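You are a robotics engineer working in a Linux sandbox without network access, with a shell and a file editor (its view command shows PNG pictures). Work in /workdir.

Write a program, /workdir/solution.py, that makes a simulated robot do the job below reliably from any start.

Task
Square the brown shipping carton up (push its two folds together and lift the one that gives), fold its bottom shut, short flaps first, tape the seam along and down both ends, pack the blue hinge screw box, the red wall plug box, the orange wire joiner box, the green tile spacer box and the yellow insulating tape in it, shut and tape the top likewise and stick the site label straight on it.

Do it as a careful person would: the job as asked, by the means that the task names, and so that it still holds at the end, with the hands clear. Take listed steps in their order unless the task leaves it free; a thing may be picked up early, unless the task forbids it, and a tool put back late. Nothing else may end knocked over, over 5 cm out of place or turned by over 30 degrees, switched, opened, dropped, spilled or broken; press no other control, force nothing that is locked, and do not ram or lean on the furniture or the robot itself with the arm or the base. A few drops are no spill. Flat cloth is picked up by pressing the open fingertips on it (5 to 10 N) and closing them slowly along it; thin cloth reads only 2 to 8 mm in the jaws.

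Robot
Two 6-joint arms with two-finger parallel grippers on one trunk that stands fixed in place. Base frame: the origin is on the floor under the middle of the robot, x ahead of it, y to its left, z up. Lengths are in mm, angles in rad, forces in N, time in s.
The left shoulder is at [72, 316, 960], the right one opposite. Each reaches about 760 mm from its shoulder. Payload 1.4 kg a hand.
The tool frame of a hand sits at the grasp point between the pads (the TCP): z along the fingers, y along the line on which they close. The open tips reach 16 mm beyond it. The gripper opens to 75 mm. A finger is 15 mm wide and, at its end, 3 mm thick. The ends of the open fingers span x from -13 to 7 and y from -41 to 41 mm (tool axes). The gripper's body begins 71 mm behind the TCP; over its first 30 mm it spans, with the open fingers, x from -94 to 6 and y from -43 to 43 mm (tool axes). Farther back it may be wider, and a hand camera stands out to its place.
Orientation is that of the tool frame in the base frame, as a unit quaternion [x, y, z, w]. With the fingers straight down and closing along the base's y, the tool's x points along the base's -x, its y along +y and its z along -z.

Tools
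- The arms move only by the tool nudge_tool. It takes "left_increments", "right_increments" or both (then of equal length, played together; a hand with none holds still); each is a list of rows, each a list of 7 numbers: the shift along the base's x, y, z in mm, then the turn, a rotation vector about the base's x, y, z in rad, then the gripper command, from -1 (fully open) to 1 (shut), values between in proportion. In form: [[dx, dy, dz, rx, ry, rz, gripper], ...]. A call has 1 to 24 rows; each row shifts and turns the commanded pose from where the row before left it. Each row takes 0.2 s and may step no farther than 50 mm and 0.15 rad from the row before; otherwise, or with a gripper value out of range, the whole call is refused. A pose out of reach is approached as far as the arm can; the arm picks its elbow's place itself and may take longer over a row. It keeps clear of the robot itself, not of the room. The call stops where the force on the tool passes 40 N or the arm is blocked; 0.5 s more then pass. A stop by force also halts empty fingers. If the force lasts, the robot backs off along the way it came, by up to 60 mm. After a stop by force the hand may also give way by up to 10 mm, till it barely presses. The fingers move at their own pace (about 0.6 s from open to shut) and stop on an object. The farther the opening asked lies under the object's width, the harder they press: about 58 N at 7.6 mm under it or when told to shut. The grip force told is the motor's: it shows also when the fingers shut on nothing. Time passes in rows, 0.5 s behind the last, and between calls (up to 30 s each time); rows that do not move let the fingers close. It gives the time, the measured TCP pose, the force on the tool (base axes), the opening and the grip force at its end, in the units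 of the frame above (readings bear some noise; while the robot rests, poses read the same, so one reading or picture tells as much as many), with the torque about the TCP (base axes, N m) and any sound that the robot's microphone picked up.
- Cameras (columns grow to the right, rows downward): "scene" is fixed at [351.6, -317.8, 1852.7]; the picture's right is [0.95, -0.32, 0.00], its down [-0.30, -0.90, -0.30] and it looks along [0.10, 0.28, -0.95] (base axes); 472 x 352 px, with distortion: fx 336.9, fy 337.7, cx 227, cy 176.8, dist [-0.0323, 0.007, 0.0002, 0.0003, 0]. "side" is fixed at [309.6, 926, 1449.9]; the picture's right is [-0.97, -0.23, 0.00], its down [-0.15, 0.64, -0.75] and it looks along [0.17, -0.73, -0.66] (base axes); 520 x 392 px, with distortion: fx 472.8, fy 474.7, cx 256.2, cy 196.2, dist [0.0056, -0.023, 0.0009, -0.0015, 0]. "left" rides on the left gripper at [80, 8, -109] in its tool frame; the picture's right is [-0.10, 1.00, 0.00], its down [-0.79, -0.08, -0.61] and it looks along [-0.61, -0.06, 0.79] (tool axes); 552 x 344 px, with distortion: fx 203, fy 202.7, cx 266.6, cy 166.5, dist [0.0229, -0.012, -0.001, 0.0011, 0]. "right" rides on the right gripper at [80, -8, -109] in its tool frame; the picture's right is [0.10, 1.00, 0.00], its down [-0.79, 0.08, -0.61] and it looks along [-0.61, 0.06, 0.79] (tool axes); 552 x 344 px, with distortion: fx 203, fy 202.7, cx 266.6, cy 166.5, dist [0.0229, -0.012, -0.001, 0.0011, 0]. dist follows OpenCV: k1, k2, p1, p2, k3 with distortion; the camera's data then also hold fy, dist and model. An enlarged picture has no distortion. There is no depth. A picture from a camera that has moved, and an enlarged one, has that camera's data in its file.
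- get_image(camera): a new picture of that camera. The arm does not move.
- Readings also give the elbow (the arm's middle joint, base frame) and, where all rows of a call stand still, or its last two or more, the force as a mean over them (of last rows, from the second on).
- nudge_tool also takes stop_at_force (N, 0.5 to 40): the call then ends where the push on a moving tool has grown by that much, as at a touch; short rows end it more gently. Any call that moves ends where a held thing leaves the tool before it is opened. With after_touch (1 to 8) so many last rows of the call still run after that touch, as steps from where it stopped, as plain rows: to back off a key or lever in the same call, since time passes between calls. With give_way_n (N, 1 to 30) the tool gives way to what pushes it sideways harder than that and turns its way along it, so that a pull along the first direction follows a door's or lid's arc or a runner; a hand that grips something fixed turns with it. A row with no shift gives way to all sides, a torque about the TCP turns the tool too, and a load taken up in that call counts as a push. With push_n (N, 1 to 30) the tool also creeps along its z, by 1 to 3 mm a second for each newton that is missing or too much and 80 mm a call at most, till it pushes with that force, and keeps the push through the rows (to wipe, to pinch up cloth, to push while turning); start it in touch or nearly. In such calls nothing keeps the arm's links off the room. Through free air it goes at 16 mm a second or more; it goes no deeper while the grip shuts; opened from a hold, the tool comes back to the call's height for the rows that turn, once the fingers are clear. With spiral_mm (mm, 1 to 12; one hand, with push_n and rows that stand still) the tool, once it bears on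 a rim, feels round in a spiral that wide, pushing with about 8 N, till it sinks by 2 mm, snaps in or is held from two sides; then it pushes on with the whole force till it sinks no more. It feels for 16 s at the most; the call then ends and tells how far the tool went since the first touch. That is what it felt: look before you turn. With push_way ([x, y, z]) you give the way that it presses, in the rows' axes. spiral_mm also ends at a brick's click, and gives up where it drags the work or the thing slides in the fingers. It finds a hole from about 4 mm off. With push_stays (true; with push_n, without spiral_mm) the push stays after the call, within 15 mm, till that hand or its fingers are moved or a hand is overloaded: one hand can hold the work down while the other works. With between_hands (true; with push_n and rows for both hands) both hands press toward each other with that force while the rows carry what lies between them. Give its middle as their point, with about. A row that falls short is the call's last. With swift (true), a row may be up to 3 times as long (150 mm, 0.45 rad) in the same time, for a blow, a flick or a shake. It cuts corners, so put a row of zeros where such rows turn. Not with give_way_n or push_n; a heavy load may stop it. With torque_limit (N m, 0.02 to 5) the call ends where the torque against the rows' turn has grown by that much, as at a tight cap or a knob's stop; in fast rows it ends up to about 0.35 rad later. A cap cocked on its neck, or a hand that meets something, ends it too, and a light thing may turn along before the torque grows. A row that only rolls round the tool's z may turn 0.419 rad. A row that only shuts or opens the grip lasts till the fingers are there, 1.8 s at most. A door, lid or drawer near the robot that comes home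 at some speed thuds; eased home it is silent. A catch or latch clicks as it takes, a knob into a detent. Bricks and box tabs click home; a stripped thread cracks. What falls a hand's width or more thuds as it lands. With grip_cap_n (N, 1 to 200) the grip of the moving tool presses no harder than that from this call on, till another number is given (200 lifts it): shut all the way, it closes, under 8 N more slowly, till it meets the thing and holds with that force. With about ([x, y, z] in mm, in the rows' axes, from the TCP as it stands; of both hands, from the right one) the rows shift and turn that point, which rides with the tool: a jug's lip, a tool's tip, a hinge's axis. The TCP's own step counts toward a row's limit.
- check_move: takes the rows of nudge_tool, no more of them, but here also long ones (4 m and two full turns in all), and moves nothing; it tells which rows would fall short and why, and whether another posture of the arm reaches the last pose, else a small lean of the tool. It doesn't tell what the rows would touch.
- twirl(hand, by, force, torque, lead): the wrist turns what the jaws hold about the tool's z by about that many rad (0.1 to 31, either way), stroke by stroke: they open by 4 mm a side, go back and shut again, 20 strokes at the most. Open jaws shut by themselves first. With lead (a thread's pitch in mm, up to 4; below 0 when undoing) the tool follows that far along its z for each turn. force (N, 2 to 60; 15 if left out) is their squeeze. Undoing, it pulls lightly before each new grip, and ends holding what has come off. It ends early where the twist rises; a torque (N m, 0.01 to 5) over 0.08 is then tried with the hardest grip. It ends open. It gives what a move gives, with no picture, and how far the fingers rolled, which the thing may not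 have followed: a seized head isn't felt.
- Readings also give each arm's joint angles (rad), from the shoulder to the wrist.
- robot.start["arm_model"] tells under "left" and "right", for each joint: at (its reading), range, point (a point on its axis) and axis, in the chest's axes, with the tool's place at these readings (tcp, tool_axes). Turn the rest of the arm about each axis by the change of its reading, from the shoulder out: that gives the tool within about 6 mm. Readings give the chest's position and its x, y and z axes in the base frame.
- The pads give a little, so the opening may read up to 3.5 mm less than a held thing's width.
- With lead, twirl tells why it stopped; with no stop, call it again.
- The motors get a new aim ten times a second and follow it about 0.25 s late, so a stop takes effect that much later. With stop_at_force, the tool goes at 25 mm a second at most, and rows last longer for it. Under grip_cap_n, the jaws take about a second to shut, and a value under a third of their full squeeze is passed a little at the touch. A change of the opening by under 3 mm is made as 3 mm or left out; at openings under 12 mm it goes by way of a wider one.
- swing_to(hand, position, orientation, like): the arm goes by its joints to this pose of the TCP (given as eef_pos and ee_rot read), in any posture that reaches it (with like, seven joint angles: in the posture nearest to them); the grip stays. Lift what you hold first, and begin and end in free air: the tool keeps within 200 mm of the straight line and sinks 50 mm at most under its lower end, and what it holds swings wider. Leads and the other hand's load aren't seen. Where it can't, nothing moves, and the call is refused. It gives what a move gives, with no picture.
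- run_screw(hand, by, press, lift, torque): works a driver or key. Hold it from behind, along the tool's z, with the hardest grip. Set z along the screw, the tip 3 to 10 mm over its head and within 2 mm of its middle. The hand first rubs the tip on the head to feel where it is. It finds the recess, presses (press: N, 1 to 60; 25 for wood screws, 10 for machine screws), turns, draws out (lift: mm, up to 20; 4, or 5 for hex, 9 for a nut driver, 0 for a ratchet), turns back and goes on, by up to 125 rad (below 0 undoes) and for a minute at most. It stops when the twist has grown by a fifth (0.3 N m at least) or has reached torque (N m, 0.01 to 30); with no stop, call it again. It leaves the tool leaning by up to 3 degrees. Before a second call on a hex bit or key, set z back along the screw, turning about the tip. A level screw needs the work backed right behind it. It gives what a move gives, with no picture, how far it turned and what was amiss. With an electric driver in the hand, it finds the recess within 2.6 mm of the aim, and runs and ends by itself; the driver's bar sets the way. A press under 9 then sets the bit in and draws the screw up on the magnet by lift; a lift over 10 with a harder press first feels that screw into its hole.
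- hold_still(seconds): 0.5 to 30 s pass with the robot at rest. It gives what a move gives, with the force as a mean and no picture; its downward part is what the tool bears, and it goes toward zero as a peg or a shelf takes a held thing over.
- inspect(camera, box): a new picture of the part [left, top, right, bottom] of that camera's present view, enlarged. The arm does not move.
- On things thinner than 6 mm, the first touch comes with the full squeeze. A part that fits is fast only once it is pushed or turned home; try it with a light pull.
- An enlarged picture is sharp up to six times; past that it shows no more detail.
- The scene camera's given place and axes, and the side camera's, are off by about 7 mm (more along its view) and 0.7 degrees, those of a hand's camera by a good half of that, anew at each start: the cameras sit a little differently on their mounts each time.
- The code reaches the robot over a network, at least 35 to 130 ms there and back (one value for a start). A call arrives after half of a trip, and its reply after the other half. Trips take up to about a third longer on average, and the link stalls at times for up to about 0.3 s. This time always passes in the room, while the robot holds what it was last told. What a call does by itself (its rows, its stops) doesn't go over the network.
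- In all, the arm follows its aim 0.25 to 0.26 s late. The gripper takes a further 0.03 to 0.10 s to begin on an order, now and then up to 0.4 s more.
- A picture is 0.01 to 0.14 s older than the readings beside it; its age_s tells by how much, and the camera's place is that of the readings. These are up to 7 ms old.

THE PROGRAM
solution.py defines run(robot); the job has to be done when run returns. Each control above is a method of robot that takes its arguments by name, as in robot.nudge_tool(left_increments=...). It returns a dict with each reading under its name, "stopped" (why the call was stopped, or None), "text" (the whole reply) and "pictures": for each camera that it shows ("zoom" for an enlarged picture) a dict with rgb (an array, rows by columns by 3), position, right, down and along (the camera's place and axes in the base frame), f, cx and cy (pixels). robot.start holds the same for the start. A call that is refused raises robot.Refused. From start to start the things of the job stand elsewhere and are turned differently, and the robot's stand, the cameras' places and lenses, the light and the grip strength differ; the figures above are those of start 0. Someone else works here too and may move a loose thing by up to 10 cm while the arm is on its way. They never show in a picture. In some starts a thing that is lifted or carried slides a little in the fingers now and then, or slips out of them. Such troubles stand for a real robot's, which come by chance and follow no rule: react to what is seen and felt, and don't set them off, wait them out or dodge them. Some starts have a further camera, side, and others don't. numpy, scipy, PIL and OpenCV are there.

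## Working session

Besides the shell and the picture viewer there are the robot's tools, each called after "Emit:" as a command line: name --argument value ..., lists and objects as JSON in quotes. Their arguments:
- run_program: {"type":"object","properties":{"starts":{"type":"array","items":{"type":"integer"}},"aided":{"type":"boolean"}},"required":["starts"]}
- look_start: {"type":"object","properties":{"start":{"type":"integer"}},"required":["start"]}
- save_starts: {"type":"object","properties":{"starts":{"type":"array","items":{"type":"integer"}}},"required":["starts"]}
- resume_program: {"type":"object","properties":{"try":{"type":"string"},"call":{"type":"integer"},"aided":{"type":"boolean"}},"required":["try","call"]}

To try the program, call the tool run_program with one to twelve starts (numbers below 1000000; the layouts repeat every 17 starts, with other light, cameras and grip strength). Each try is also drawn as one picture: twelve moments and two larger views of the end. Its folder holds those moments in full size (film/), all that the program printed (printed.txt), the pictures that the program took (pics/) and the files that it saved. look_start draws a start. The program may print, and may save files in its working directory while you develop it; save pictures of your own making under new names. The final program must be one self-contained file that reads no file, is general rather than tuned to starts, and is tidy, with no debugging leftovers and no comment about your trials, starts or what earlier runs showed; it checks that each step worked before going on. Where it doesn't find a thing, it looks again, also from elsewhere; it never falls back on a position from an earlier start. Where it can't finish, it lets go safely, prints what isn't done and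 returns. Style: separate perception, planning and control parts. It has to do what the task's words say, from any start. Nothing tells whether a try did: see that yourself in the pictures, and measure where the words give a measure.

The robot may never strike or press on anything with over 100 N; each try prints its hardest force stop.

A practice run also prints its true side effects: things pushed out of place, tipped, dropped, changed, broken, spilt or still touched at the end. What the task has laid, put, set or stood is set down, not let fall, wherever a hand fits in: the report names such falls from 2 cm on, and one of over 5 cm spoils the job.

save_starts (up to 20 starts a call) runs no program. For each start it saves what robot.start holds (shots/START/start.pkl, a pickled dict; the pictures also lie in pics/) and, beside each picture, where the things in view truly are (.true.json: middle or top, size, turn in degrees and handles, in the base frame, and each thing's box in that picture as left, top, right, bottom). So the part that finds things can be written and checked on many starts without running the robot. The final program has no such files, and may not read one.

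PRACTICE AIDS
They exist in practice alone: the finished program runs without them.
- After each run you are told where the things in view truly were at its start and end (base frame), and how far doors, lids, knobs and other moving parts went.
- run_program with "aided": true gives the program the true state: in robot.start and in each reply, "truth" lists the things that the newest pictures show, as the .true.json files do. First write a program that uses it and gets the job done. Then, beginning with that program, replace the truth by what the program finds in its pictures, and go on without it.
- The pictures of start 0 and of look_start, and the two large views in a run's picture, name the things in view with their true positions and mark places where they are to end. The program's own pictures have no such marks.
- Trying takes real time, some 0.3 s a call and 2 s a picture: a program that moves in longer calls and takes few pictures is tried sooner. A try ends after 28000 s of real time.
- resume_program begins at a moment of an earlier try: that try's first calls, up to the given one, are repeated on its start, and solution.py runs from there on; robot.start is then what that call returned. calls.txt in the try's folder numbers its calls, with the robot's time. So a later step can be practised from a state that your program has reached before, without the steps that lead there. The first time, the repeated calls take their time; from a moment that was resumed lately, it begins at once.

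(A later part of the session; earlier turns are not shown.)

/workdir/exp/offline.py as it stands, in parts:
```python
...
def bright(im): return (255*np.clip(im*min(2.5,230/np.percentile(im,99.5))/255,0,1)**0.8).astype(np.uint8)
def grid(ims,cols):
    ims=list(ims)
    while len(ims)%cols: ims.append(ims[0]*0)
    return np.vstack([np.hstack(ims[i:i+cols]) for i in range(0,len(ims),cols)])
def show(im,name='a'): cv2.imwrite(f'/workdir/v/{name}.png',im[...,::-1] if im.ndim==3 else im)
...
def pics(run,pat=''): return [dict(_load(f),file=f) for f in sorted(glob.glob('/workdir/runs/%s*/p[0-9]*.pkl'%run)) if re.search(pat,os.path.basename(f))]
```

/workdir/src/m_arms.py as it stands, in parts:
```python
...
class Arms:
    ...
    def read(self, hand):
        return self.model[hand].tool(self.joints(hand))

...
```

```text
truly, at the start (base frame, mm): brown shipping carton middle [381.0, 43.0, 742.0], turned -83.0 degrees; blue hinge screw box middle [375.0, 400.0, 759.0], turned -103.0 degrees; brown shipping carton inside top [337.0, 38.0, 828.0], turned -83.0 degrees; red wall plug box middle [339.0, 281.0, 760.0], turned -111.0 degrees; orange wire joiner box middle [573.0, 176.0, 758.0], turned 96.0 degrees; green tile spacer box middle [454.0, 230.0, 757.0], turned 12.0 degrees; yellow insulating tape middle [524.0, 382.0, 749.0], turned 116.0 degrees; site label middle [334.0, -505.0, 815.0], turned -113.0 degrees; brown shipping carton back bottom flap middle [308.0, -137.0, 752.0], turned to 0.0 degrees (shut 90.0, open 0.0); brown shipping carton front bottom flap middle [288.0, 32.0, 742.0], turned to 0.0 degrees (shut 90.0, open 0.0); brown shipping carton left bottom flap middle [288.0, 67.0, 749.0], turned to 0.0 degrees (shut 90.0, open 0.0); brown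 shipping carton back wall middle [401.0, -126.0, 752.0], turned to 178.0 degrees (shut 90.0, open 0.0); brown shipping carton left wall middle [377.0, 78.0, 749.0], turned to 2.0 degrees (shut 90.0, open 0.0); brown shipping carton back top flap middle [495.0, -114.0, 752.0], turned to 0.0 degrees (shut 90.0, open 0.0); brown shipping carton front top flap middle [474.0, 54.0, 742.0], turned to 0.0 degrees (shut 90.0, open 0.0); brown shipping carton left top flap middle [466.0, 89.0, 749.0], turned to 0.0 degrees (shut 90.0, open 0.0)
truly, at the end (base frame, mm): brown shipping carton middle [381.0, 43.0, 742.0], turned -83.0 degrees; blue hinge screw box middle [375.0, 400.0, 759.0], turned -103.0 degrees; brown shipping carton inside top [337.0, 38.0, 828.0], turned -83.0 degrees; red wall plug box middle [339.0, 281.0, 760.0], turned -111.0 degrees; orange wire joiner box middle [573.0, 176.0, 758.0], turned 96.0 degrees; green tile spacer box middle [454.0, 230.0, 757.0], turned 12.0 degrees; yellow insulating tape middle [524.0, 382.0, 749.0], turned 116.0 degrees; site label middle [334.0, -505.0, 815.0], turned -113.0 degrees; label feeder middle [358.0, -515.0, 777.0], turned -113.0 degrees; red tape gun middle [460.0, -347.0, 769.0], turned -1.0 degrees
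truly, parts that move: brown shipping carton back bottom flap turns from 90 (shut) to 0 (open) degrees: 0 at the start, 0 to 0 on the way, 0 at the end; brown shipping carton front bottom flap turns from 90 (shut) to 0 (open) degrees: 0 at the start, 0 to 0 on the way, 0 at the end; brown shipping carton left bottom flap turns from 90 (shut) to 0 (open) degrees: 0 at the start, 0 to 0 on the way, 0 at the end; brown shipping carton back wall turns from 90 (shut) to 0 (open) degrees: 178 at the start, 178 to 178 on the way, 178 at the end; brown shipping carton left wall turns from 90 (shut) to 0 (open) degrees: 2 at the start, 2 to 2 on the way, 2 at the end; brown shipping carton back top flap turns from 90 (shut) to 0 (open) degrees: 0 at the start, 0 to 0 on the way, 0 at the end; brown shipping carton front top flap turns from 90 (shut) to 0 (open) degrees: 0 at the start, 0 to 0 on the way, 0 at the end; brown shipping carton left top flap turns from 90 (shut) to 0 (open) degrees: 0 at the start, 0 to 0 on the way, 0 at the end
reached the end, cpu 26

start 8: the program ran to its end; ended at 309 s after 306 calls; force stops 0; side effects: none; picture: runs/074_start8/film.png
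truly, at the start (base frame, mm): brown shipping carton middle [470.0, 0.0, 742.0], turned -90.0 degrees; blue hinge screw box middle [334.0, 324.0, 759.0], turned 128.0 degrees; brown shipping carton inside top [425.0, 0.0, 828.0], turned -90.0 degrees; red wall plug box middle [338.0, 191.0, 760.0], turned 36.0 degrees; orange wire joiner box middle [647.0, 234.0, 758.0], turned 154.0 degrees; green tile spacer box middle [455.0, 246.0, 757.0], turned -9.0 degrees; yellow insulating tape middle [480.0, 332.0, 749.0], turned 23.0 degrees; site label middle [390.0, -515.0, 815.0], turned -90.0 degrees; brown shipping carton back bottom flap middle [376.0, -170.0, 752.0], turned to 0.0 degrees (shut 90.0, open 0.0); brown shipping carton front bottom flap middle [376.0, 0.0, 742.0], turned to 0.0 degrees (shut 90.0, open 0.0); brown shipping carton back wall middle [470.0, -170.0, 752.0], turned to 178.0 degrees (shut 90.0, open 0.0); brown shipping carton left bottom flap middle [380.0, 35.0, 749.0], turned to 0.0 degrees (shut 90.0, open 0.0); brown shipping carton left wall middle [470.0, 35.0, 749.0], turned to 2.0 degrees (shut 90.0, open 0.0); brown shipping carton back top flap middle [564.0, -170.0, 752.0], turned to 0.0 degrees (shut 90.0, open 0.0); brown shipping carton right top flap middle [560.0, -205.0, 745.0], turned to -0.0 degrees (shut 90.0, open 0.0); brown shipping carton left top flap middle [560.0, 35.0, 749.0], turned to 0.0 degrees (shut 90.0, open 0.0)
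truly, at the end (base frame, mm): brown shipping carton middle [470.0, 0.0, 742.0], turned -90.0 degrees; blue hinge screw box middle [334.0, 324.0, 759.0], turned 128.0 degrees; brown shipping carton inside top [425.0, 0.0, 828.0], turned -90.0 degrees; red wall plug box middle [338.0, 191.0, 760.0], turned 36.0 degrees; orange wire joiner box middle [647.0, 234.0, 758.0], turned 154.0 degrees; green tile spacer box middle [455.0, 246.0, 757.0], turned -9.0 degrees; yellow insulating tape middle [480.0, 332.0, 749.0], turned 23.0 degrees; site label middle [390.0, -515.0, 815.0], turned -90.0 degrees; label feeder middle [416.0, -515.0, 777.0], turned -90.0 degrees; red tape gun middle [512.0, -397.0, 789.0], turned -21.0 degrees
truly, parts that move: brown shipping carton back bottom flap turns from 90 (shut) to 0 (open) degrees: 0 at the start, 0 to 0 on the way, 0 at the end; brown shipping carton front bottom flap turns from 90 (shut) to 0 (open) degrees: 0 at the start, 0 to 0 on the way, 0 at the end; brown shipping carton back wall turns from 90 (shut) to 0 (open) degrees: 178 at the start, 178 to 178 on the way, 178 at the end; brown shipping carton left bottom flap turns from 90 (shut) to 0 (open) degrees: 0 at the start, 0 to 0 on the way, 0 at the end; brown shipping carton left wall turns from 90 (shut) to 0 (open) degrees: 2 at the start, 2 to 2 on the way, 2 at the end; brown shipping carton back top flap turns from 90 (shut) to 0 (open) degrees: 0 at the start, 0 to 0 on the way, 0 at the end; brown shipping carton right top flap turns from 90 (shut) to 0 (open) degrees: -0 at the start, -0 to -0 on the way, -0 at the end; brown shipping carton left top flap turns from 90 (shut) to 0 (open) degrees: 0 at the start, 0 to 0 on the way, 0 at the end
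reached the end, cpu 23

start 9: the program ran to its end; ended at 252 s after 256 calls; force stops 0; side effects: none; picture: runs/074_start9/film.png
truly, at the start (base frame, mm): brown shipping carton middle [437.0, 26.0, 742.0], turned -83.0 degrees; blue hinge screw box middle [430.0, 354.0, 759.0], turned 91.0 degrees; brown shipping carton inside top [393.0, 20.0, 828.0], turned -83.0 degrees; red wall plug box middle [337.0, 292.0, 760.0], turned -115.0 degrees; orange wire joiner box middle [633.0, 298.0, 758.0], turned 80.0 degrees; green tile spacer box middle [538.0, 265.0, 757.0], turned 119.0 degrees; yellow insulating tape middle [641.0, 445.0, 749.0], turned 59.0 degrees; site label middle [450.0, -507.0, 815.0], turned -78.0 degrees; brown shipping carton front bottom flap middle [344.0, 14.0, 742.0], turned to 0.0 degrees (shut 90.0, open 0.0); brown shipping carton back bottom flap middle [366.0, -155.0, 752.0], turned to 0.0 degrees (shut 90.0, open 0.0); brown shipping carton left bottom flap middle [344.0, 49.0, 749.0], turned to 0.0 degrees (shut 90.0, open 0.0); brown shipping carton right bottom flap middle [374.0, -189.0, 745.0], turned to -0.0 degrees (shut 90.0, open 0.0); brown shipping carton left wall middle [433.0, 61.0, 749.0], turned to 2.0 degrees (shut 90.0, open 0.0); brown shipping carton back wall middle [459.0, -143.0, 752.0], turned to 178.0 degrees (shut 90.0, open 0.0); brown shipping carton right wall middle [464.0, -178.0, 745.0], turned to 2.0 degrees (shut 90.0, open 0.0); brown shipping carton front top flap middle [530.0, 38.0, 742.0], turned to 0.0 degrees (shut 90.0, open 0.0)
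truly, at the end (base frame, mm): brown shipping carton middle [437.0, 26.0, 742.0], turned -83.0 degrees; blue hinge screw box middle [430.0, 354.0, 759.0], turned 91.0 degrees; brown shipping carton inside top [393.0, 20.0, 828.0], turned -83.0 degrees; red wall plug box middle [337.0, 292.0, 760.0], turned -115.0 degrees; orange wire joiner box middle [633.0, 298.0, 758.0], turned 80.0 degrees; green tile spacer box middle [538.0, 265.0, 757.0], turned 119.0 degrees; yellow insulating tape middle [641.0, 445.0, 749.0], turned 59.0 degrees; site label middle [450.0, -507.0, 815.0], turned -78.0 degrees; label feeder middle [476.0, -502.0, 777.0], turned -78.0 degrees; red tape gun middle [576.0, -376.0, 789.0], turned -16.0 degrees
truly, parts that move: brown shipping carton front bottom flap turns from 90 (shut) to 0 (open) degrees: 0 at the start, 0 to 0 on the way, 0 at the end; brown shipping carton back bottom flap turns from 90 (shut) to 0 (open) degrees: 0 at the start, 0 to 0 on the way, 0 at the end; brown shipping carton left bottom flap turns from 90 (shut) to 0 (open) degrees: 0 at the start, 0 to 0 on the way, 0 at the end; brown shipping carton right bottom flap turns from 90 (shut) to 0 (open) degrees: -0 at the start, -0 to -0 on the way, -0 at the end; brown shipping carton left wall turns from 90 (shut) to 0 (open) degrees: 2 at the start, 2 to 2 on the way, 2 at the end; brown shipping carton back wall turns from 90 (shut) to 0 (open) degrees: 178 at the start, 178 to 178 on the way, 178 at the end; brown shipping carton right wall turns from 90 (shut) to 0 (open) degrees: 2 at the start, 2 to 2 on the way, 2 at the end; brown shipping carton front top flap turns from 90 (shut) to 0 (open) degrees: 0 at the start, 0 to 0 on the way, 0 at the end
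reached the end, cpu 23

start 11: the program ran to its end; ended at 241 s after 256 calls; force stops 0; side effects: none; picture: runs/074_start11/film.png
truly, at the start (base frame, mm): brown shipping carton middle [420.0, 0.0, 742.0], turned -90.0 degrees; blue hinge screw box middle [291.0, 390.0, 759.0], turned -43.0 degrees; brown shipping carton inside top [375.0, 0.0, 828.0], turned -90.0 degrees; red wall plug box middle [340.0, 195.0, 760.0], turned -2.0 degrees; orange wire joiner box middle [301.0, 267.0, 758.0], turned -178.0 degrees; green tile spacer box middle [478.0, 179.0, 757.0], turned -174.0 degrees; yellow insulating tape middle [590.0, 227.0, 749.0], turned 121.0 degrees; site label middle [340.0, -515.0, 815.0], turned -90.0 degrees; label feeder middle [366.0, -515.0, 777.0], turned -90.0 degrees; red tape gun middle [444.0, -391.0, 769.0], turned 2.0 degrees; brown shipping carton left bottom flap middle [330.0, 35.0, 749.0], turned to 0.0 degrees (shut 90.0, open 0.0); brown shipping carton front bottom flap middle [326.0, 0.0, 742.0], turned to 0.0 degrees (shut 90.0, open 0.0); brown shipping carton left wall middle [420.0, 35.0, 749.0], turned to 2.0 degrees (shut 90.0, open 0.0); brown shipping carton right bottom flap middle [330.0, -205.0, 745.0], turned to -0.0 degrees (shut 90.0, open 0.0); brown shipping carton back bottom flap middle [326.0, -170.0, 752.0], turned to 0.0 degrees (shut 90.0, open 0.0); brown shipping carton back wall middle [420.0, -170.0, 752.0], turned to 178.0 degrees (shut 90.0, open 0.0)
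truly, at the end (base frame, mm): brown shipping carton middle [420.0, 0.0, 742.0], turned -90.0 degrees; blue hinge screw box middle [291.0, 390.0, 759.0], turned -43.0 degrees; brown shipping carton inside top [375.0, 0.0, 828.0], turned -90.0 degrees; red wall plug box middle [340.0, 195.0, 760.0], turned -2.0 degrees; orange wire joiner box middle [301.0, 267.0, 758.0], turned -178.0 degrees; green tile spacer box middle [478.0, 179.0, 757.0], turned -174.0 degrees; yellow insulating tape middle [590.0, 227.0, 749.0], turned 121.0 degrees; site label middle [340.0, -515.0, 815.0], turned -90.0 degrees; label feeder middle [366.0, -515.0, 777.0], turned -90.0 degrees; red tape gun middle [509.0, -411.0, 789.0], turned -22.0 degrees
truly, parts that move: brown shipping carton left bottom flap turns from 90 (shut) to 0 (open) degrees: 0 at the start, 0 to 0 on the way, 0 at the end; brown shipping carton front bottom flap turns from 90 (shut) to 0 (open) degrees: 0 at the start, 0 to 0 on the way, 0 at the end; brown shipping carton left wall turns from 90 (shut) to 0 (open) degrees: 2 at the start, 2 to 2 on the way, 2 at the end; brown shipping carton right bottom flap turns from 90 (shut) to 0 (open) degrees: -0 at the start, -0 to -0 on the way, -0 at the end; brown shipping carton back bottom flap turns from 90 (shut) to 0 (open) degrees: 0 at the start, 0 to 0 on the way, 0 at the end; brown shipping carton back wall turns from 90 (shut) to 0 (open) degrees: 178 at the start, 178 to 178 on the way, 178 at the end; brown shipping carton back top flap turns from 90 (shut) to 0 (open) degrees: 0 at the start, 0 to 0 on the way, 0 at the end; brown shipping carton left top flap turns from 90 (shut) to 0 (open) degrees: 0 at the start, 0 to 0 on the way, 0 at the end
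reached the end, cpu 24

start 12: the program ran to its end; ended at 315 s after 331 calls; force stops 0; side effects: none; picture: runs/074_start12/film.png
truly, at the start (base frame, mm): brown shipping carton middle [377.0, 121.0, 742.0], turned -75.0 degrees; blue hinge screw box middle [359.0, 471.0, 759.0], turned 131.0 degrees; brown shipping carton inside top [334.0, 110.0, 828.0], turned -75.0 degrees; red wall plug box middle [513.0, 355.0, 760.0], turned -79.0 degrees; orange wire joiner box middle [508.0, 530.0, 758.0], turned 128.0 degrees; green tile spacer box middle [638.0, 459.0, 757.0], turned -112.0 degrees; yellow insulating tape middle [354.0, 373.0, 749.0], turned 176.0 degrees; site label middle [490.0, -396.0, 815.0], turned -81.0 degrees; brown shipping carton back bottom flap middle [329.0, -67.0, 752.0], turned to 0.0 degrees (shut 90.0, open 0.0); brown shipping carton front bottom flap middle [286.0, 97.0, 742.0], turned to 0.0 degrees (shut 90.0, open 0.0); brown shipping carton left bottom flap middle [281.0, 132.0, 749.0], turned to 0.0 degrees (shut 90.0, open 0.0); brown shipping carton back wall middle [420.0, -44.0, 752.0], turned to 178.0 degrees (shut 90.0, open 0.0); brown shipping carton left wall middle [368.0, 155.0, 749.0], turned to 2.0 degrees (shut 90.0, open 0.0); brown shipping carton left top flap middle [456.0, 177.0, 749.0], turned to 0.0 degrees (shut 90.0, open 0.0); brown shipping carton back top flap middle [511.0, -20.0, 752.0], turned to 0.0 degrees (shut 90.0, open 0.0); brown shipping carton front top flap middle [468.0, 144.0, 742.0], turned to 0.0 degrees (shut 90.0, open 0.0)
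truly, at the end (base frame, mm): brown shipping carton middle [377.0, 121.0, 742.0], turned -75.0 degrees; blue hinge screw box middle [359.0, 471.0, 759.0], turned 131.0 degrees; brown shipping carton inside top [334.0, 110.0, 828.0], turned -75.0 degrees; red wall plug box middle [513.0, 355.0, 760.0], turned -79.0 degrees; orange wire joiner box middle [508.0, 530.0, 758.0], turned 128.0 degrees; green tile spacer box middle [638.0, 459.0, 757.0], turned -112.0 degrees; yellow insulating tape middle [354.0, 373.0, 749.0], turned 176.0 degrees; site label middle [490.0, -396.0, 815.0], turned -81.0 degrees; label feeder middle [515.0, -392.0, 777.0], turned -81.0 degrees
truly, parts that move: brown shipping carton back bottom flap turns from 90 (shut) to 0 (open) degrees: 0 at the start, 0 to 0 on the way, 0 at the end; brown shipping carton front bottom flap turns from 90 (shut) to 0 (open) degrees: 0 at the start, 0 to 0 on the way, 0 at the end; brown shipping carton left bottom flap turns from 90 (shut) to 0 (open) degrees: 0 at the start, 0 to 0 on the way, 0 at the end; brown shipping carton back wall turns from 90 (shut) to 0 (open) degrees: 178 at the start, 178 to 178 on the way, 178 at the end; brown shipping carton left wall turns from 90 (shut) to 0 (open) degrees: 2 at the start, 2 to 2 on the way, 2 at the end; brown shipping carton left top flap turns from 90 (shut) to 0 (open) degrees: 0 at the start, 0 to 0 on the way, 0 at the end; brown shipping carton back top flap turns from 90 (shut) to 0 (open) degrees: 0 at the start, 0 to 0 on the way, 0 at the end; brown shipping carton front top flap turns from 90 (shut) to 0 (open) degrees: 0 at the start, 0 to 0 on the way, 0 at the end
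reached the end, cpu 25

start 13: the program ran to its end; ended at 152 s after 138 calls; force stops 0; side effects: none; picture: runs/074_start13/film.png
truly, at the start (base frame, mm): brown shipping carton middle [370.0, 0.0, 742.0], turned -90.0 degrees; blue hinge screw box middle [246.0, 322.0, 759.0], turned -175.0 degrees; brown shipping carton inside top [325.0, 0.0, 828.0], turned -90.0 degrees; red wall plug box middle [274.0, 216.0, 760.0], turned -159.0 degrees; orange wire joiner box middle [346.0, 375.0, 758.0], turned 93.0 degrees; green tile spacer box middle [393.0, 260.0, 757.0], turned -102.0 degrees; yellow insulating tape middle [517.0, 308.0, 749.0], turned -164.0 degrees; site label middle [290.0, -515.0, 815.0], turned -90.0 degrees; brown shipping carton back bottom flap middle [276.0, -170.0, 752.0], turned to 0.0 degrees (shut 90.0, open 0.0); brown shipping carton front bottom flap middle [276.0, 0.0, 742.0], turned to 0.0 degrees (shut 90.0, open 0.0); brown shipping carton left bottom flap middle [280.0, 35.0, 749.0], turned to 0.0 degrees (shut 90.0, open 0.0); brown shipping carton back wall middle [370.0, -170.0, 752.0], turned to 178.0 degrees (shut 90.0, open 0.0); brown shipping carton right bottom flap middle [280.0, -205.0, 745.0], turned to -0.0 degrees (shut 90.0, open 0.0); brown shipping carton left wall middle [370.0, 35.0, 749.0], turned to 2.0 degrees (shut 90.0, open 0.0); brown shipping carton right wall middle [370.0, -205.0, 745.0], turned to 2.0 degrees (shut 90.0, open 0.0); brown shipping carton left top flap middle [460.0, 35.0, 749.0], turned to 0.0 degrees (shut 90.0, open 0.0)
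truly, at the end (base frame, mm): brown shipping carton middle [370.0, 0.0, 742.0], turned -90.0 degrees; blue hinge screw box middle [246.0, 322.0, 759.0], turned -175.0 degrees; brown shipping carton inside top [325.0, 0.0, 828.0], turned -90.0 degrees; red wall plug box middle [274.0, 216.0, 760.0], turned -159.0 degrees; orange wire joiner box middle [346.0, 375.0, 758.0], turned 93.0 degrees; green tile spacer box middle [393.0, 260.0, 757.0], turned -102.0 degrees; yellow insulating tape middle [517.0, 308.0, 749.0], turned -164.0 degrees; site label middle [290.0, -516.0, 815.0], turned -89.0 degrees; label feeder middle [316.0, -516.0, 777.0], turned -89.0 degrees; red tape gun middle [401.0, -397.0, 769.0], turned 2.0 degrees; brown shipping carton right bottom flap middle [280.0, -205.0, 745.0], turned to -0.0 degrees (shut 90.0, open 0.0)
truly, parts that move: brown shipping carton back bottom flap turns from 90 (shut) to 0 (open) degrees: 0 at the start, 0 to 0 on the way, 0 at the end; brown shipping carton front bottom flap turns from 90 (shut) to 0 (open) degrees: 0 at the start, 0 to 0 on the way, 0 at the end; brown shipping carton left bottom flap turns from 90 (shut) to 0 (open) degrees: 0 at the start, 0 to 0 on the way, 0 at the end; brown shipping carton back wall turns from 90 (shut) to 0 (open) degrees: 178 at the start, 178 to 178 on the way, 178 at the end; brown shipping carton right bottom flap turns from 90 (shut) to 0 (open) degrees: -0 at the start, -0 to -0 on the way, -0 at the end; brown shipping carton left wall turns from 90 (shut) to 0 (open) degrees: 2 at the start, 2 to 2 on the way, 2 at the end; brown shipping carton right wall turns from 90 (shut) to 0 (open) degrees: 2 at the start, 2 to 2 on the way, 2 at the end; brown shipping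 carton left top flap turns from 90 (shut) to 0 (open) degrees: 0 at the start, 0 to 0 on the way, 0 at the end
reached the end, cpu 21

start 14: the program ran to its end; ended at 296 s after 326 calls; force stops 0; side effects: px gun on the floor; picture: runs/074_start14/film.png
truly, at the start (base frame, mm): brown shipping carton middle [393.0, -15.0, 742.0], turned -82.0 degrees; blue hinge screw box middle [431.0, 293.0, 759.0], turned 123.0 degrees; brown shipping carton inside top [349.0, -21.0, 828.0], turned -82.0 degrees; red wall plug box middle [434.0, 170.0, 760.0], turned -9.0 degrees; orange wire joiner box middle [330.0, 293.0, 758.0], turned 76.0 degrees; green tile spacer box middle [567.0, 261.0, 757.0], turned -98.0 degrees; yellow insulating tape middle [699.0, 267.0, 749.0], turned 84.0 degrees; site label middle [353.0, -528.0, 815.0], turned -120.0 degrees; brown shipping carton back bottom flap middle [324.0, -196.0, 752.0], turned to 0.0 degrees (shut 90.0, open 0.0); brown shipping carton front bottom flap middle [300.0, -28.0, 742.0], turned to 0.0 degrees (shut 90.0, open 0.0); brown shipping carton right bottom flap middle [332.0, -230.0, 745.0], turned to -0.0 degrees (shut 90.0, open 0.0); brown shipping carton back wall middle [416.0, -183.0, 752.0], turned to 178.0 degrees (shut 90.0, open 0.0); brown shipping carton left bottom flap middle [299.0, 7.0, 749.0], turned to 0.0 degrees (shut 90.0, open 0.0); brown shipping carton right wall middle [421.0, -218.0, 745.0], turned to 2.0 degrees (shut 90.0, open 0.0); brown shipping carton left wall middle [388.0, 20.0, 749.0], turned to 2.0 degrees (shut 90.0, open 0.0); brown shipping carton back top flap middle [509.0, -170.0, 752.0], turned to 0.0 degrees (shut 90.0, open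 0.0)
truly, at the end (base frame, mm): brown shipping carton middle [393.0, -15.0, 742.0], turned -82.0 degrees; blue hinge screw box middle [431.0, 293.0, 759.0], turned 123.0 degrees; brown shipping carton inside top [349.0, -21.0, 828.0], turned -82.0 degrees; red wall plug box middle [434.0, 170.0, 760.0], turned -9.0 degrees; orange wire joiner box middle [330.0, 293.0, 758.0], turned 76.0 degrees; green tile spacer box middle [567.0, 261.0, 757.0], turned -98.0 degrees; yellow insulating tape middle [699.0, 267.0, 749.0], turned 84.0 degrees; site label middle [353.0, -529.0, 815.0], turned -119.0 degrees; label feeder middle [376.0, -542.0, 777.0], turned -119.0 degrees; brown shipping carton right bottom flap middle [332.0, -230.0, 745.0], turned to -0.0 degrees (shut 90.0, open 0.0); brown shipping carton back bottom flap middle [324.0, -196.0, 752.0], turned to 0.0 degrees (shut 90.0, open 0.0)
truly, parts that move: brown shipping carton back bottom flap turns from 90 (shut) to 0 (open) degrees: 0 at the start, 0 to 0 on the way, 0 at the end; brown shipping carton front bottom flap turns from 90 (shut) to 0 (open) degrees: 0 at the start, 0 to 0 on the way, 0 at the end; brown shipping carton right bottom flap turns from 90 (shut) to 0 (open) degrees: -0 at the start, -0 to -0 on the way, -0 at the end; brown shipping carton back wall turns from 90 (shut) to 0 (open) degrees: 178 at the start, 178 to 178 on the way, 178 at the end; brown shipping carton left bottom flap turns from 90 (shut) to 0 (open) degrees: 0 at the start, 0 to 0 on the way, 0 at the end; brown shipping carton right wall turns from 90 (shut) to 0 (open) degrees: 2 at the start, 2 to 2 on the way, 2 at the end; brown shipping carton left wall turns from 90 (shut) to 0 (open) degrees: 2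 at the start, 2 to 2 on the way, 2 at the end; brown shipping carton back top flap turns from 90 (shut) to 0 (open) degrees: 0 at the start, 0 to 0 on the way, 0 at the end
gave up at 0 finding the things the tape gun is not to be found

start 15: the program ran to its end; ended at 106 s after 84 calls; force stops 0; side effects: none; picture: runs/074_start15/film.png
truly, at the start (base frame, mm): brown shipping carton middle [404.0, -20.0, 742.0], turned -103.0 degrees; blue hinge screw box middle [299.0, 359.0, 759.0], turned 53.0 degrees; brown shipping carton inside top [361.0, -10.0, 828.0], turned -103.0 degrees; red wall plug box middle [407.0, 364.0, 760.0], turned -74.0 degrees; orange wire joiner box middle [536.0, 200.0, 758.0], turned 97.0 degrees; green tile spacer box middle [339.0, 230.0, 757.0], turned 58.0 degrees; yellow insulating tape middle [555.0, 367.0, 749.0], turned -28.0 degrees; site label middle [403.0, -553.0, 815.0], turned -109.0 degrees; label feeder middle [428.0, -561.0, 777.0], turned -109.0 degrees; brown shipping carton right wall middle [360.0, -220.0, 745.0], turned to 2.0 degrees (shut 90.0, open 0.0); brown shipping carton right bottom flap middle [272.0, -200.0, 745.0], turned to -0.0 degrees (shut 90.0, open 0.0); brown shipping carton left bottom flap middle [324.0, 34.0, 749.0], turned to 0.0 degrees (shut 90.0, open 0.0); brown shipping carton right top flap middle [447.0, -240.0, 745.0], turned to -0.0 degrees (shut 90.0, open 0.0); brown shipping carton back wall middle [367.0, -186.0, 752.0], turned to 178.0 degrees (shut 90.0, open 0.0); red tape gun middle [523.0, -356.0, 769.0], turned 0.0 degrees; brown shipping carton back bottom flap middle [276.0, -165.0, 752.0], turned to 0.0 degrees (shut 90.0, open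 0.0)
truly, at the end (base frame, mm): brown shipping carton middle [404.0, -20.0, 742.0], turned -103.0 degrees; blue hinge screw box middle [299.0, 359.0, 759.0], turned 53.0 degrees; brown shipping carton inside top [361.0, -10.0, 828.0], turned -103.0 degrees; red wall plug box middle [407.0, 364.0, 760.0], turned -74.0 degrees; orange wire joiner box middle [536.0, 200.0, 758.0], turned 97.0 degrees; green tile spacer box middle [339.0, 230.0, 757.0], turned 58.0 degrees; yellow insulating tape middle [555.0, 367.0, 749.0], turned -28.0 degrees; site label middle [403.0, -553.0, 815.0], turned -109.0 degrees; label feeder middle [428.0, -561.0, 777.0], turned -109.0 degrees; red tape gun middle [552.0, -392.0, 769.0], turned 3.0 degrees
truly, parts that move: brown shipping carton right wall turns from 90 (shut) to 0 (open) degrees: 2 at the start, 2 to 2 on the way, 2 at the end; brown shipping carton right bottom flap turns from 90 (shut) to 0 (open) degrees: -0 at the start, -0 to -0 on the way, -0 at the end; brown shipping carton left bottom flap turns from 90 (shut) to 0 (open) degrees: 0 at the start, 0 to 0 on the way, 0 at the end; brown shipping carton right top flap turns from 90 (shut) to 0 (open) degrees: -0 at the start, -0 to -0 on the way, -0 at the end; brown shipping carton back wall turns from 90 (shut) to 0 (open) degrees: 178 at the start, 178 to 178 on the way, 178 at the end; brown shipping carton back bottom flap turns from 90 (shut) to 0 (open) degrees: 0 at the start, 0 to 0 on the way, 0 at the end; brown shipping carton back top flap turns from 90 (shut) to 0 (open) degrees: 0 at the start, 0 to 0 on the way, 0 at the end; brown shipping carton left wall turns from 90 (shut) to 0 (open) degrees: 2 at the start, 2 to 2 on the way, 2 at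 the end
reached the end, cpu 20

start 16: the program ran to its end; ended at 249 s after 252 calls; force stops 0; side effects: none; picture: runs/074_start16/film.png
truly, at the start (base frame, mm): brown shipping carton middle [520.0, 50.0, 742.0], turned -90.0 degrees; blue hinge screw box middle [462.0, 410.0, 759.0], turned 132.0 degrees; brown shipping carton inside top [475.0, 50.0, 828.0], turned -90.0 degrees; red wall plug box middle [440.0, 245.0, 760.0], turned -2.0 degrees; orange wire joiner box middle [567.0, 318.0, 758.0], turned 176.0 degrees; green tile spacer box middle [672.0, 232.0, 757.0], turned 41.0 degrees; yellow insulating tape middle [634.0, 423.0, 749.0], turned -103.0 degrees; site label middle [440.0, -465.0, 815.0], turned -90.0 degrees; brown shipping carton back bottom flap middle [426.0, -120.0, 752.0], turned to 0.0 degrees (shut 90.0, open 0.0); brown shipping carton right bottom flap middle [430.0, -155.0, 745.0], turned to -0.0 degrees (shut 90.0, open 0.0); brown shipping carton front bottom flap middle [426.0, 50.0, 742.0], turned to 0.0 degrees (shut 90.0, open 0.0); brown shipping carton back wall middle [520.0, -120.0, 752.0], turned to 178.0 degrees (shut 90.0, open 0.0); brown shipping carton left bottom flap middle [430.0, 85.0, 749.0], turned to 0.0 degrees (shut 90.0, open 0.0); brown shipping carton right wall middle [520.0, -155.0, 745.0], turned to 2.0 degrees (shut 90.0, open 0.0); brown shipping carton left wall middle [520.0, 85.0, 749.0], turned to 2.0 degrees (shut 90.0, open 0.0); brown shipping carton back top flap middle [614.0, -120.0, 752.0], turned to 0.0 degrees (shut 90.0, open 0.0)
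truly, at the end (base frame, mm): brown shipping carton middle [520.0, 50.0, 742.0], turned -90.0 degrees; blue hinge screw box middle [462.0, 410.0, 759.0], turned 132.0 degrees; brown shipping carton inside top [475.0, 50.0, 828.0], turned -90.0 degrees; red wall plug box middle [440.0, 245.0, 760.0], turned -2.0 degrees; orange wire joiner box middle [567.0, 318.0, 758.0], turned 176.0 degrees; green tile spacer box middle [672.0, 232.0, 757.0], turned 41.0 degrees; yellow insulating tape middle [634.0, 423.0, 749.0], turned -103.0 degrees; site label middle [440.0, -465.0, 815.0], turned -90.0 degrees; label feeder middle [466.0, -465.0, 777.0], turned -90.0 degrees
truly, parts that move: brown shipping carton back bottom flap turns from 90 (shut) to 0 (open) degrees: 0 at the start, 0 to 0 on the way, 0 at the end; brown shipping carton right bottom flap turns from 90 (shut) to 0 (open) degrees: -0 at the start, -0 to -0 on the way, -0 at the end; brown shipping carton front bottom flap turns from 90 (shut) to 0 (open) degrees: 0 at the start, 0 to 0 on the way, 0 at the end; brown shipping carton back wall turns from 90 (shut) to 0 (open) degrees: 178 at the start, 178 to 178 on the way, 178 at the end; brown shipping carton left bottom flap turns from 90 (shut) to 0 (open) degrees: 0 at the start, 0 to 0 on the way, 0 at the end; brown shipping carton right wall turns from 90 (shut) to 0 (open) degrees: 2 at the start, 2 to 2 on the way, 2 at the end; brown shipping carton left wall turns from 90 (shut) to 0 (open) degrees: 2 at the start, 2 to 2 on the way, 2 at the end; brown shipping carton back top flap turns from 90 (shut) to 0 (open) degrees: 0 at the start, 0 to 0 on the way, 0 at the end
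reached the end, cpu 23
```

```bash
cd /workdir && ./lg 074 0 0 'RESULT|TROUBLE|GAVE|stopped|heard|CHECK|step failed' | cut -c1-170
```

```text
##### 074_start11
RESULT cap 14: x 24 zc 7.0 pitch -17 | x 30 zc -39.6 pitch -59 | off home (5 -9 0) -0.4
RESULT cap 10: x 23 zc 4.1 pitch -19 | x 24 zc 6.3 pitch -18 | off home (11 -13 0) -5.3
RESULT cap 18: x 26 zc 2.9 pitch -20 | x 27 zc -6.7 pitch -41 | off home (9 -7 0) -0.1
   !! TROUBLE at gap_to_edge:5 the tape gun is not in the hand
##### 074_start12
RESULT cap 14: x 23 zc 6.8 pitch -19 | x 23 zc 6.7 pitch -19 | off home (2 0 0) 0.9
RESULT cap 10: x 24 zc 2.0 pitch -33 | x 24 zc 4.9 pitch -26 | off home (3 -1 0) 1.1
RESULT cap 18: x 24 zc 7.8 pitch -19 | x 24 zc 7.7 pitch -19 | off home (4 -3 0) 1.1
RESULT cap 14: x 30 zc -34.0 pitch -57 | x 24 zc 6.8 pitch -18 | off home (3 -2 0) 0.6
RESULT cap 24: x 21 zc 8.3 pitch -20 | x 21 zc 8.2 pitch -19 | off home (4 0 0) 2.1
##### 074_start13
RESULT cap 14: x 18 zc 14.0 pitch -13 | x 18 zc 14.2 pitch -13 | off home (8 -7 0) -0.6
   !! TROUBLE at grip_gun:6 the fingers do not get down round the tape gun's handle
##### 074_start14
RESULT cap 14: x 25 zc 6.1 pitch -16 | x 25 zc 6.1 pitch -16 | off home (4 -7 0) 0.7
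RESULT cap 10: x 23 zc 4.4 pitch -17 | x 23 zc 4.4 pitch -17 | off home (3 -7 0) 0.6
RESULT cap 18: x 26 zc 4.1 pitch -27 | x 33 zc -37.0 pitch -56 | off home (2 -7 0) 0.7
RESULT cap 14: x 23 zc 3.1 pitch -16 | x 22 zc 3.2 pitch -16 | off home (1 -9 0) 0.5
#304 put_gun_back:14 R(327 -395 761) e(-1 -2 3) F(0 0 0) w44.1 heard: thud
   !! TROUBLE at sight_gun:7 the tape gun is not to be found
GAVE UP the tape gun is not to be found
##### 074_start15
#78 take_gun:5 R(482 -374 910) e(-128 1 -86) F(1 0 0) w0.0 stopped in row 16 (right hand): the held thing left the tool; the commanded pose is now the measured one
##### 074_start16
RESULT cap 14: x 23 zc 1.3 pitch -18 | x 24 zc 3.3 pitch -17 | off home (2 -5 0) 1.0
RESULT cap 10: x 22 zc 7.7 pitch -27 | x 23 zc 6.1 pitch -16 | off home (1 -5 0) 1.0
RESULT cap 18: x 22 zc 6.3 pitch -16 | x 22 zc 6.5 pitch -15 | off home (2 -5 0) 1.3
   !! TROUBLE at gap_to_edge:5 the tape gun is not in the hand
##### 074_start2
RESULT cap 14: x 24 zc 9.2 pitch -19 | x 24 zc 8.8 pitch -20 | off home (3 -5 0) 0.3
   !! TROUBLE at gap_to_edge:5 the tape gun is not in the hand
##### 074_start3
RESULT cap 14: x 25 zc 10.2 pitch -16 | x 26 zc 9.5 pitch -16 | off home (3 -8 0) -0.2
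RESULT cap 10: x 29 zc -3.8 pitch -40 | x 30 zc -9.9 pitch -44 | off home (3 -8 0) -0.5
RESULT cap 18: x 22 zc 6.5 pitch -16 | x 23 zc 6.4 pitch -16 | off home (0 -13 0) -0.5
RESULT cap 14: x 23 zc 7.4 pitch -16 | x 23 zc 8.0 pitch -18 | off home (2 -7 0) -0.5
#328 put_gun_back:9 R(640 -387 944) e(226 37 186) F(-3 4 3) w22.0 stopped in row 11 (right hand): the arm was blocked; the commanded pose is now the measured one
##### 074_start5
RESULT cap 14: x 23 zc 6.2 pitch -15 | x 23 zc 7.0 pitch -18 | off home (7 -5 0) 0.2
RESULT cap 10: x 29 zc -17.1 pitch -47 | x 32 zc -34.7 pitch -54 | off home (7 -13 0) -2.1
   !! TROUBLE at gap_to_edge:5 the tape gun is not in the hand
##### 074_start6
RESULT cap 14: x 23 zc 7.6 pitch -19 | x 23 zc 7.8 pitch -19 | off home (3 -6 0) 0.3
RESULT cap 10: x 26 zc 9.2 pitch -17 | x 26 zc 9.1 pitch -17 | off home (0 -5 0) 0.1
RESULT cap 18: x 23 zc 7.8 pitch -18 | x 23 zc 7.6 pitch -18 | off home (2 -7 0) 0.3
RESULT cap 14: x 24 zc 7.4 pitch -19 | x 24 zc 7.0 pitch -19 | off home (4 -4 0) 0.4
RESULT cap 24: x 24 zc 9.5 pitch -16 | x 24 zc 9.2 pitch -16 | off home (6 -7 0) -0.0
##### 074_start8
RESULT cap 14: x 21 zc 14.5 pitch -26 | x 23 zc 11.2 pitch -14 | off home (5 -6 0) 1.0
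RESULT cap 10: x 25 zc 8.4 pitch -18 | x 25 zc 8.4 pitch -18 | off home (7 -7 0) 0.4
RESULT cap 18: x 20 zc 10.7 pitch -16 | x 21 zc 10.3 pitch -16 | off home (7 -9 0) 0.9
RESULT cap 14: x 21 zc 8.8 pitch -17 | x 21 zc 8.7 pitch -17 | off home (7 -11 0) 0.8
   !! TROUBLE at gap_to_edge:5 the tape gun is not in the hand
##### 074_start9
RESULT cap 14: x 20 zc 8.0 pitch -20 | x 20 zc 8.0 pitch -20 | off home (2 -5 0) 0.5
RESULT cap 10: x 21 zc 7.8 pitch -20 | x 21 zc 7.9 pitch -20 | off home (3 -5 0) 0.9
RESULT cap 18: x 23 zc 6.2 pitch -21 | x 23 zc 6.3 pitch -21 | off home (3 -3 0) 1.0
   !! TROUBLE at gap_to_edge:5 the tape gun is not in the hand
```

```bash
cd /workdir && export OMP_NUM_THREADS=1 && cat exp/offline.py; grep -n "GUN_EDGES" -B1 -A6 src/f_edges.py | head -30; sed -n '/^def redness/,/^$/p;/^def edge_profiles/,/^$/p' src/f_edges.py; cat > exp/t7.py <<'E'
exec(open('/workdir/exp/offline.py').read())
ims=[]
for run,k in (('074_start11',2),('074_start11',-2),('074_start6',0),('074_start13',0)):
    P=pics(run,'held_gun'); b,a=P[k],P[k+1] if k!=-1 else None
    print(a['file'],a['truth'].get('red tape gun'))
    for v in (a['view'],b['view']): ims.append(cv2.resize(bright(v.rgb),(690,430)))
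show(grid(ims,2))
E
python3 exp/t7.py
```

```text
import glob,pickle,json,sys,os
for f in sorted(glob.glob('/workdir/src/[a-y]_*.py')): exec(compile(open(f).read(),f,'exec'))
np.set_printoptions(precision=1,suppress=True,linewidth=200)
def start(s): return pickle.load(open(f'/workdir/shots/{s}/start.pkl','rb'))
def truth(s):
    T={}
    for f in glob.glob(f'/workdir/shots/{s}/pics/*.true.json'):
        for t in json.load(open(f))['things']: T[t['name'].replace('brown shipping ','')]=t
    return T
def rundir(n): return glob.glob('/workdir/runs/%03d_*'%n)[0]
def bright(im): return (255*np.clip(im*min(2.5,230/np.percentile(im,99.5))/255,0,1)**0.8).astype(np.uint8)
def grid(ims,cols):
    ims=list(ims)
    while len(ims)%cols: ims.append(ims[0]*0)
    return np.vstack([np.hstack(ims[i:i+cols]) for i in range(0,len(ims),cols)])
def show(im,name='a'): cv2.imwrite(f'/workdir/v/{name}.png',im[...,::-1] if im.ndim==3 else im)
def snaps(n,pat=''):
    return [pickle.load(open(f,'rb')) for f in sorted(glob.glob(rundir(n)+'/s[0-9]*%s*.pkl'%pat))]
def rpose(rd,h): return Pose(rd[h+'_eef_pos'],Rotation.from_quat(rd[h+'_ee_rot']).as_matrix())
def draw_balls(im,v,B,k=1,col=(0,255,0)):
    uv=v.project(B[:,:3]); d=(v.pose.inv()*B[:,:3])[:,2]
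    for (a,b),dd,r in zip(uv,d,B[:,3]):
        if dd>10: cv2.circle(im,(int((a+.5)*k),int((b+.5)*k)),max(1,int(k*r*v.K[0,0]/dd)),col,1)

def snaps2(n,s,pat=''):
    return [pickle.load(open(f,'rb')) for f in sorted(glob.glob('/workdir/runs/%03d_start%d/s[0-9]*%s*.pkl'%(n,s,pat)))]
def draw_boxes(v,boxes,hidden=None,k=2,col=(0,255,0),im=None):
    if im is None: im=cv2.resize(bright(v.rgb),None,fx=k,fy=k,interpolation=cv2.INTER_CUBIC)
    P=box_edges(boxes,14); ok=in_sight(v.pose.p,P[:,2],boxes,hidden)
    for u in (v.project(P[ok,2])+.5)*k-.5: cv2.circle(im,(int(u[0]*8),int(u[1]*8)),8,col,-1,cv2.LINE_AA,3)
    return im
_src=open('/workdir/src/z_dev.py').read()
exec(_src[_src.index('def _load'):_src.index('def _key')]); exec(_src[_src.index('def fmt'):_src.index('def where')]); exec(_src[_src.index('def true_carton'):_src.index('class Spy')])
def pics(run,pat=''): return [dict(_load(f),file=f) for f in sorted(glob.glob('/workdir/runs/%s*/p[0-9]*.pkl'%run)) if re.search(pat,os.path.basename(f))]
137-# Edges of the gun that the hand's own camera sees: the handle's two ends and sides, then the sides of the steel plate over it.
138:GUN_EDGES = np.array([((-62, -6, -11), (-62, 6, -11)), ((50, -6, -27), (50, 6, -27))] +
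139-                     [((x, y, -9), (x + 25, y, -9)) for x in (-55, 18) for y in (-11, 11)] +
140-                     [((51.5, -13.6, -29), (60, -14.9, -29)), ((60, 38.6, -29), (51.5, 38.7, -29))])
141-
142-
143-def redness(view):
144-    red, green, blue = np.moveaxis(view.rgb.astype(np.float32) + 6, -1, 0)
--
170-    for views, reaches in ((rough, (60, 60, 8, 8, 8, 8)), (rough, (6,) * 6), (fine, (9, 5, 4, 4, 4, 4, 16, 16)), (fine, (4,) * 8)):
171:        gaps = list(map(gap_to_edge, views, GUN_EDGES, reaches))
172-        x = least_squares(lambda x: [w * gap(x) for w, gap in zip(weights, gaps)] + list((x - start) / (30, 2, 10, 12, 3)), x, loss='soft_l1').x
173-    return held(x * (1, 0, 1, 1, 0))
def edge_profiles(view, ends, normals, reach):
    """For each piece of edge, how much of an edge the picture shows at each half pixel across it."""
    picture = cv2.GaussianBlur(np.log(view.rgb.astype(np.float32) + 10), (0, 0), 0.6)
    along = np.linspace(0.12, 0.88, 9)[:, None, None]
    across = np.arange(-2 * reach - 1, 2 * reach + 2)[:, None] / 2
    spots = (ends[:, None, None, 0] * (1 - along) + ends[:, None, None, 1] * along + normals[:, None, None] * across).astype(np.float32)
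    rows = spots.reshape(-1, len(across), 2)
    colours = cv2.remap(picture, rows[..., 0], rows[..., 1], cv2.INTER_LINEAR, borderMode=cv2.BORDER_REPLICATE)
    colours = colours.reshape(*spots.shape[:3], 3)
    slope = np.median(colours[:, :, 2:] - colours[:, :, :-2], axis=1)
    strength = np.abs(slope.mean(-1)) + np.abs(slope[..., 0] - slope[..., 2])
    return strength / (strength + 0.03)

def redness(view):
    red, green, blue = np.moveaxis(view.rgb.astype(np.float32) + 6, -1, 0)
    view = copy.copy(view)
    view.rgb = np.dstack([300 + 500 * np.clip(1 - (np.maximum(green, blue) + np.abs(green - blue)) / red, 0.05, 0.4)] * 3)
    return view

/workdir/runs/074_start11/p0094_held_gun_right.pkl {'name': 'red tape gun', 'centre': [518.0, -383.0, 993.0], 'size': [307.0, 125.0, 58.0], 'yaw': 0.0, 'tilt': 74, 'foot_top_z': [837.0, 1149.0], 'handles': [[493.0, -400.0, 1083.0]], 'n': 94}
/workdir/runs/074_start11/p0248_held_gun_right.pkl {'name': 'red tape gun', 'centre': [555.0, -376.0, 892.0], 'size': [307.0, 125.0, 58.0], 'yaw': 3.0, 'tilt': 75, 'foot_top_z': [736.0, 1048.0], 'handles': [[531.0, -395.0, 982.0]], 'n': 248}
/workdir/runs/074_start6/p0086_held_gun_right.pkl {'name': 'red tape gun', 'centre': [562.0, -337.0, 891.0], 'size': [307.0, 125.0, 58.0], 'yaw': 2.0, 'tilt': 73, 'foot_top_z': [736.0, 1047.0], 'handles': [[534.0, -356.0, 980.0]], 'n': 86}
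/workdir/runs/074_start13/p0088_held_gun_right.pkl {'name': 'red tape gun', 'centre': [496.0, -382.0, 895.0], 'size': [307.0, 125.0, 58.0], 'yaw': 13.0, 'tilt': 77, 'foot_top_z': [736.0, 1053.0], 'handles': [[477.0, -404.0, 985.0]], 'n': 88}
```

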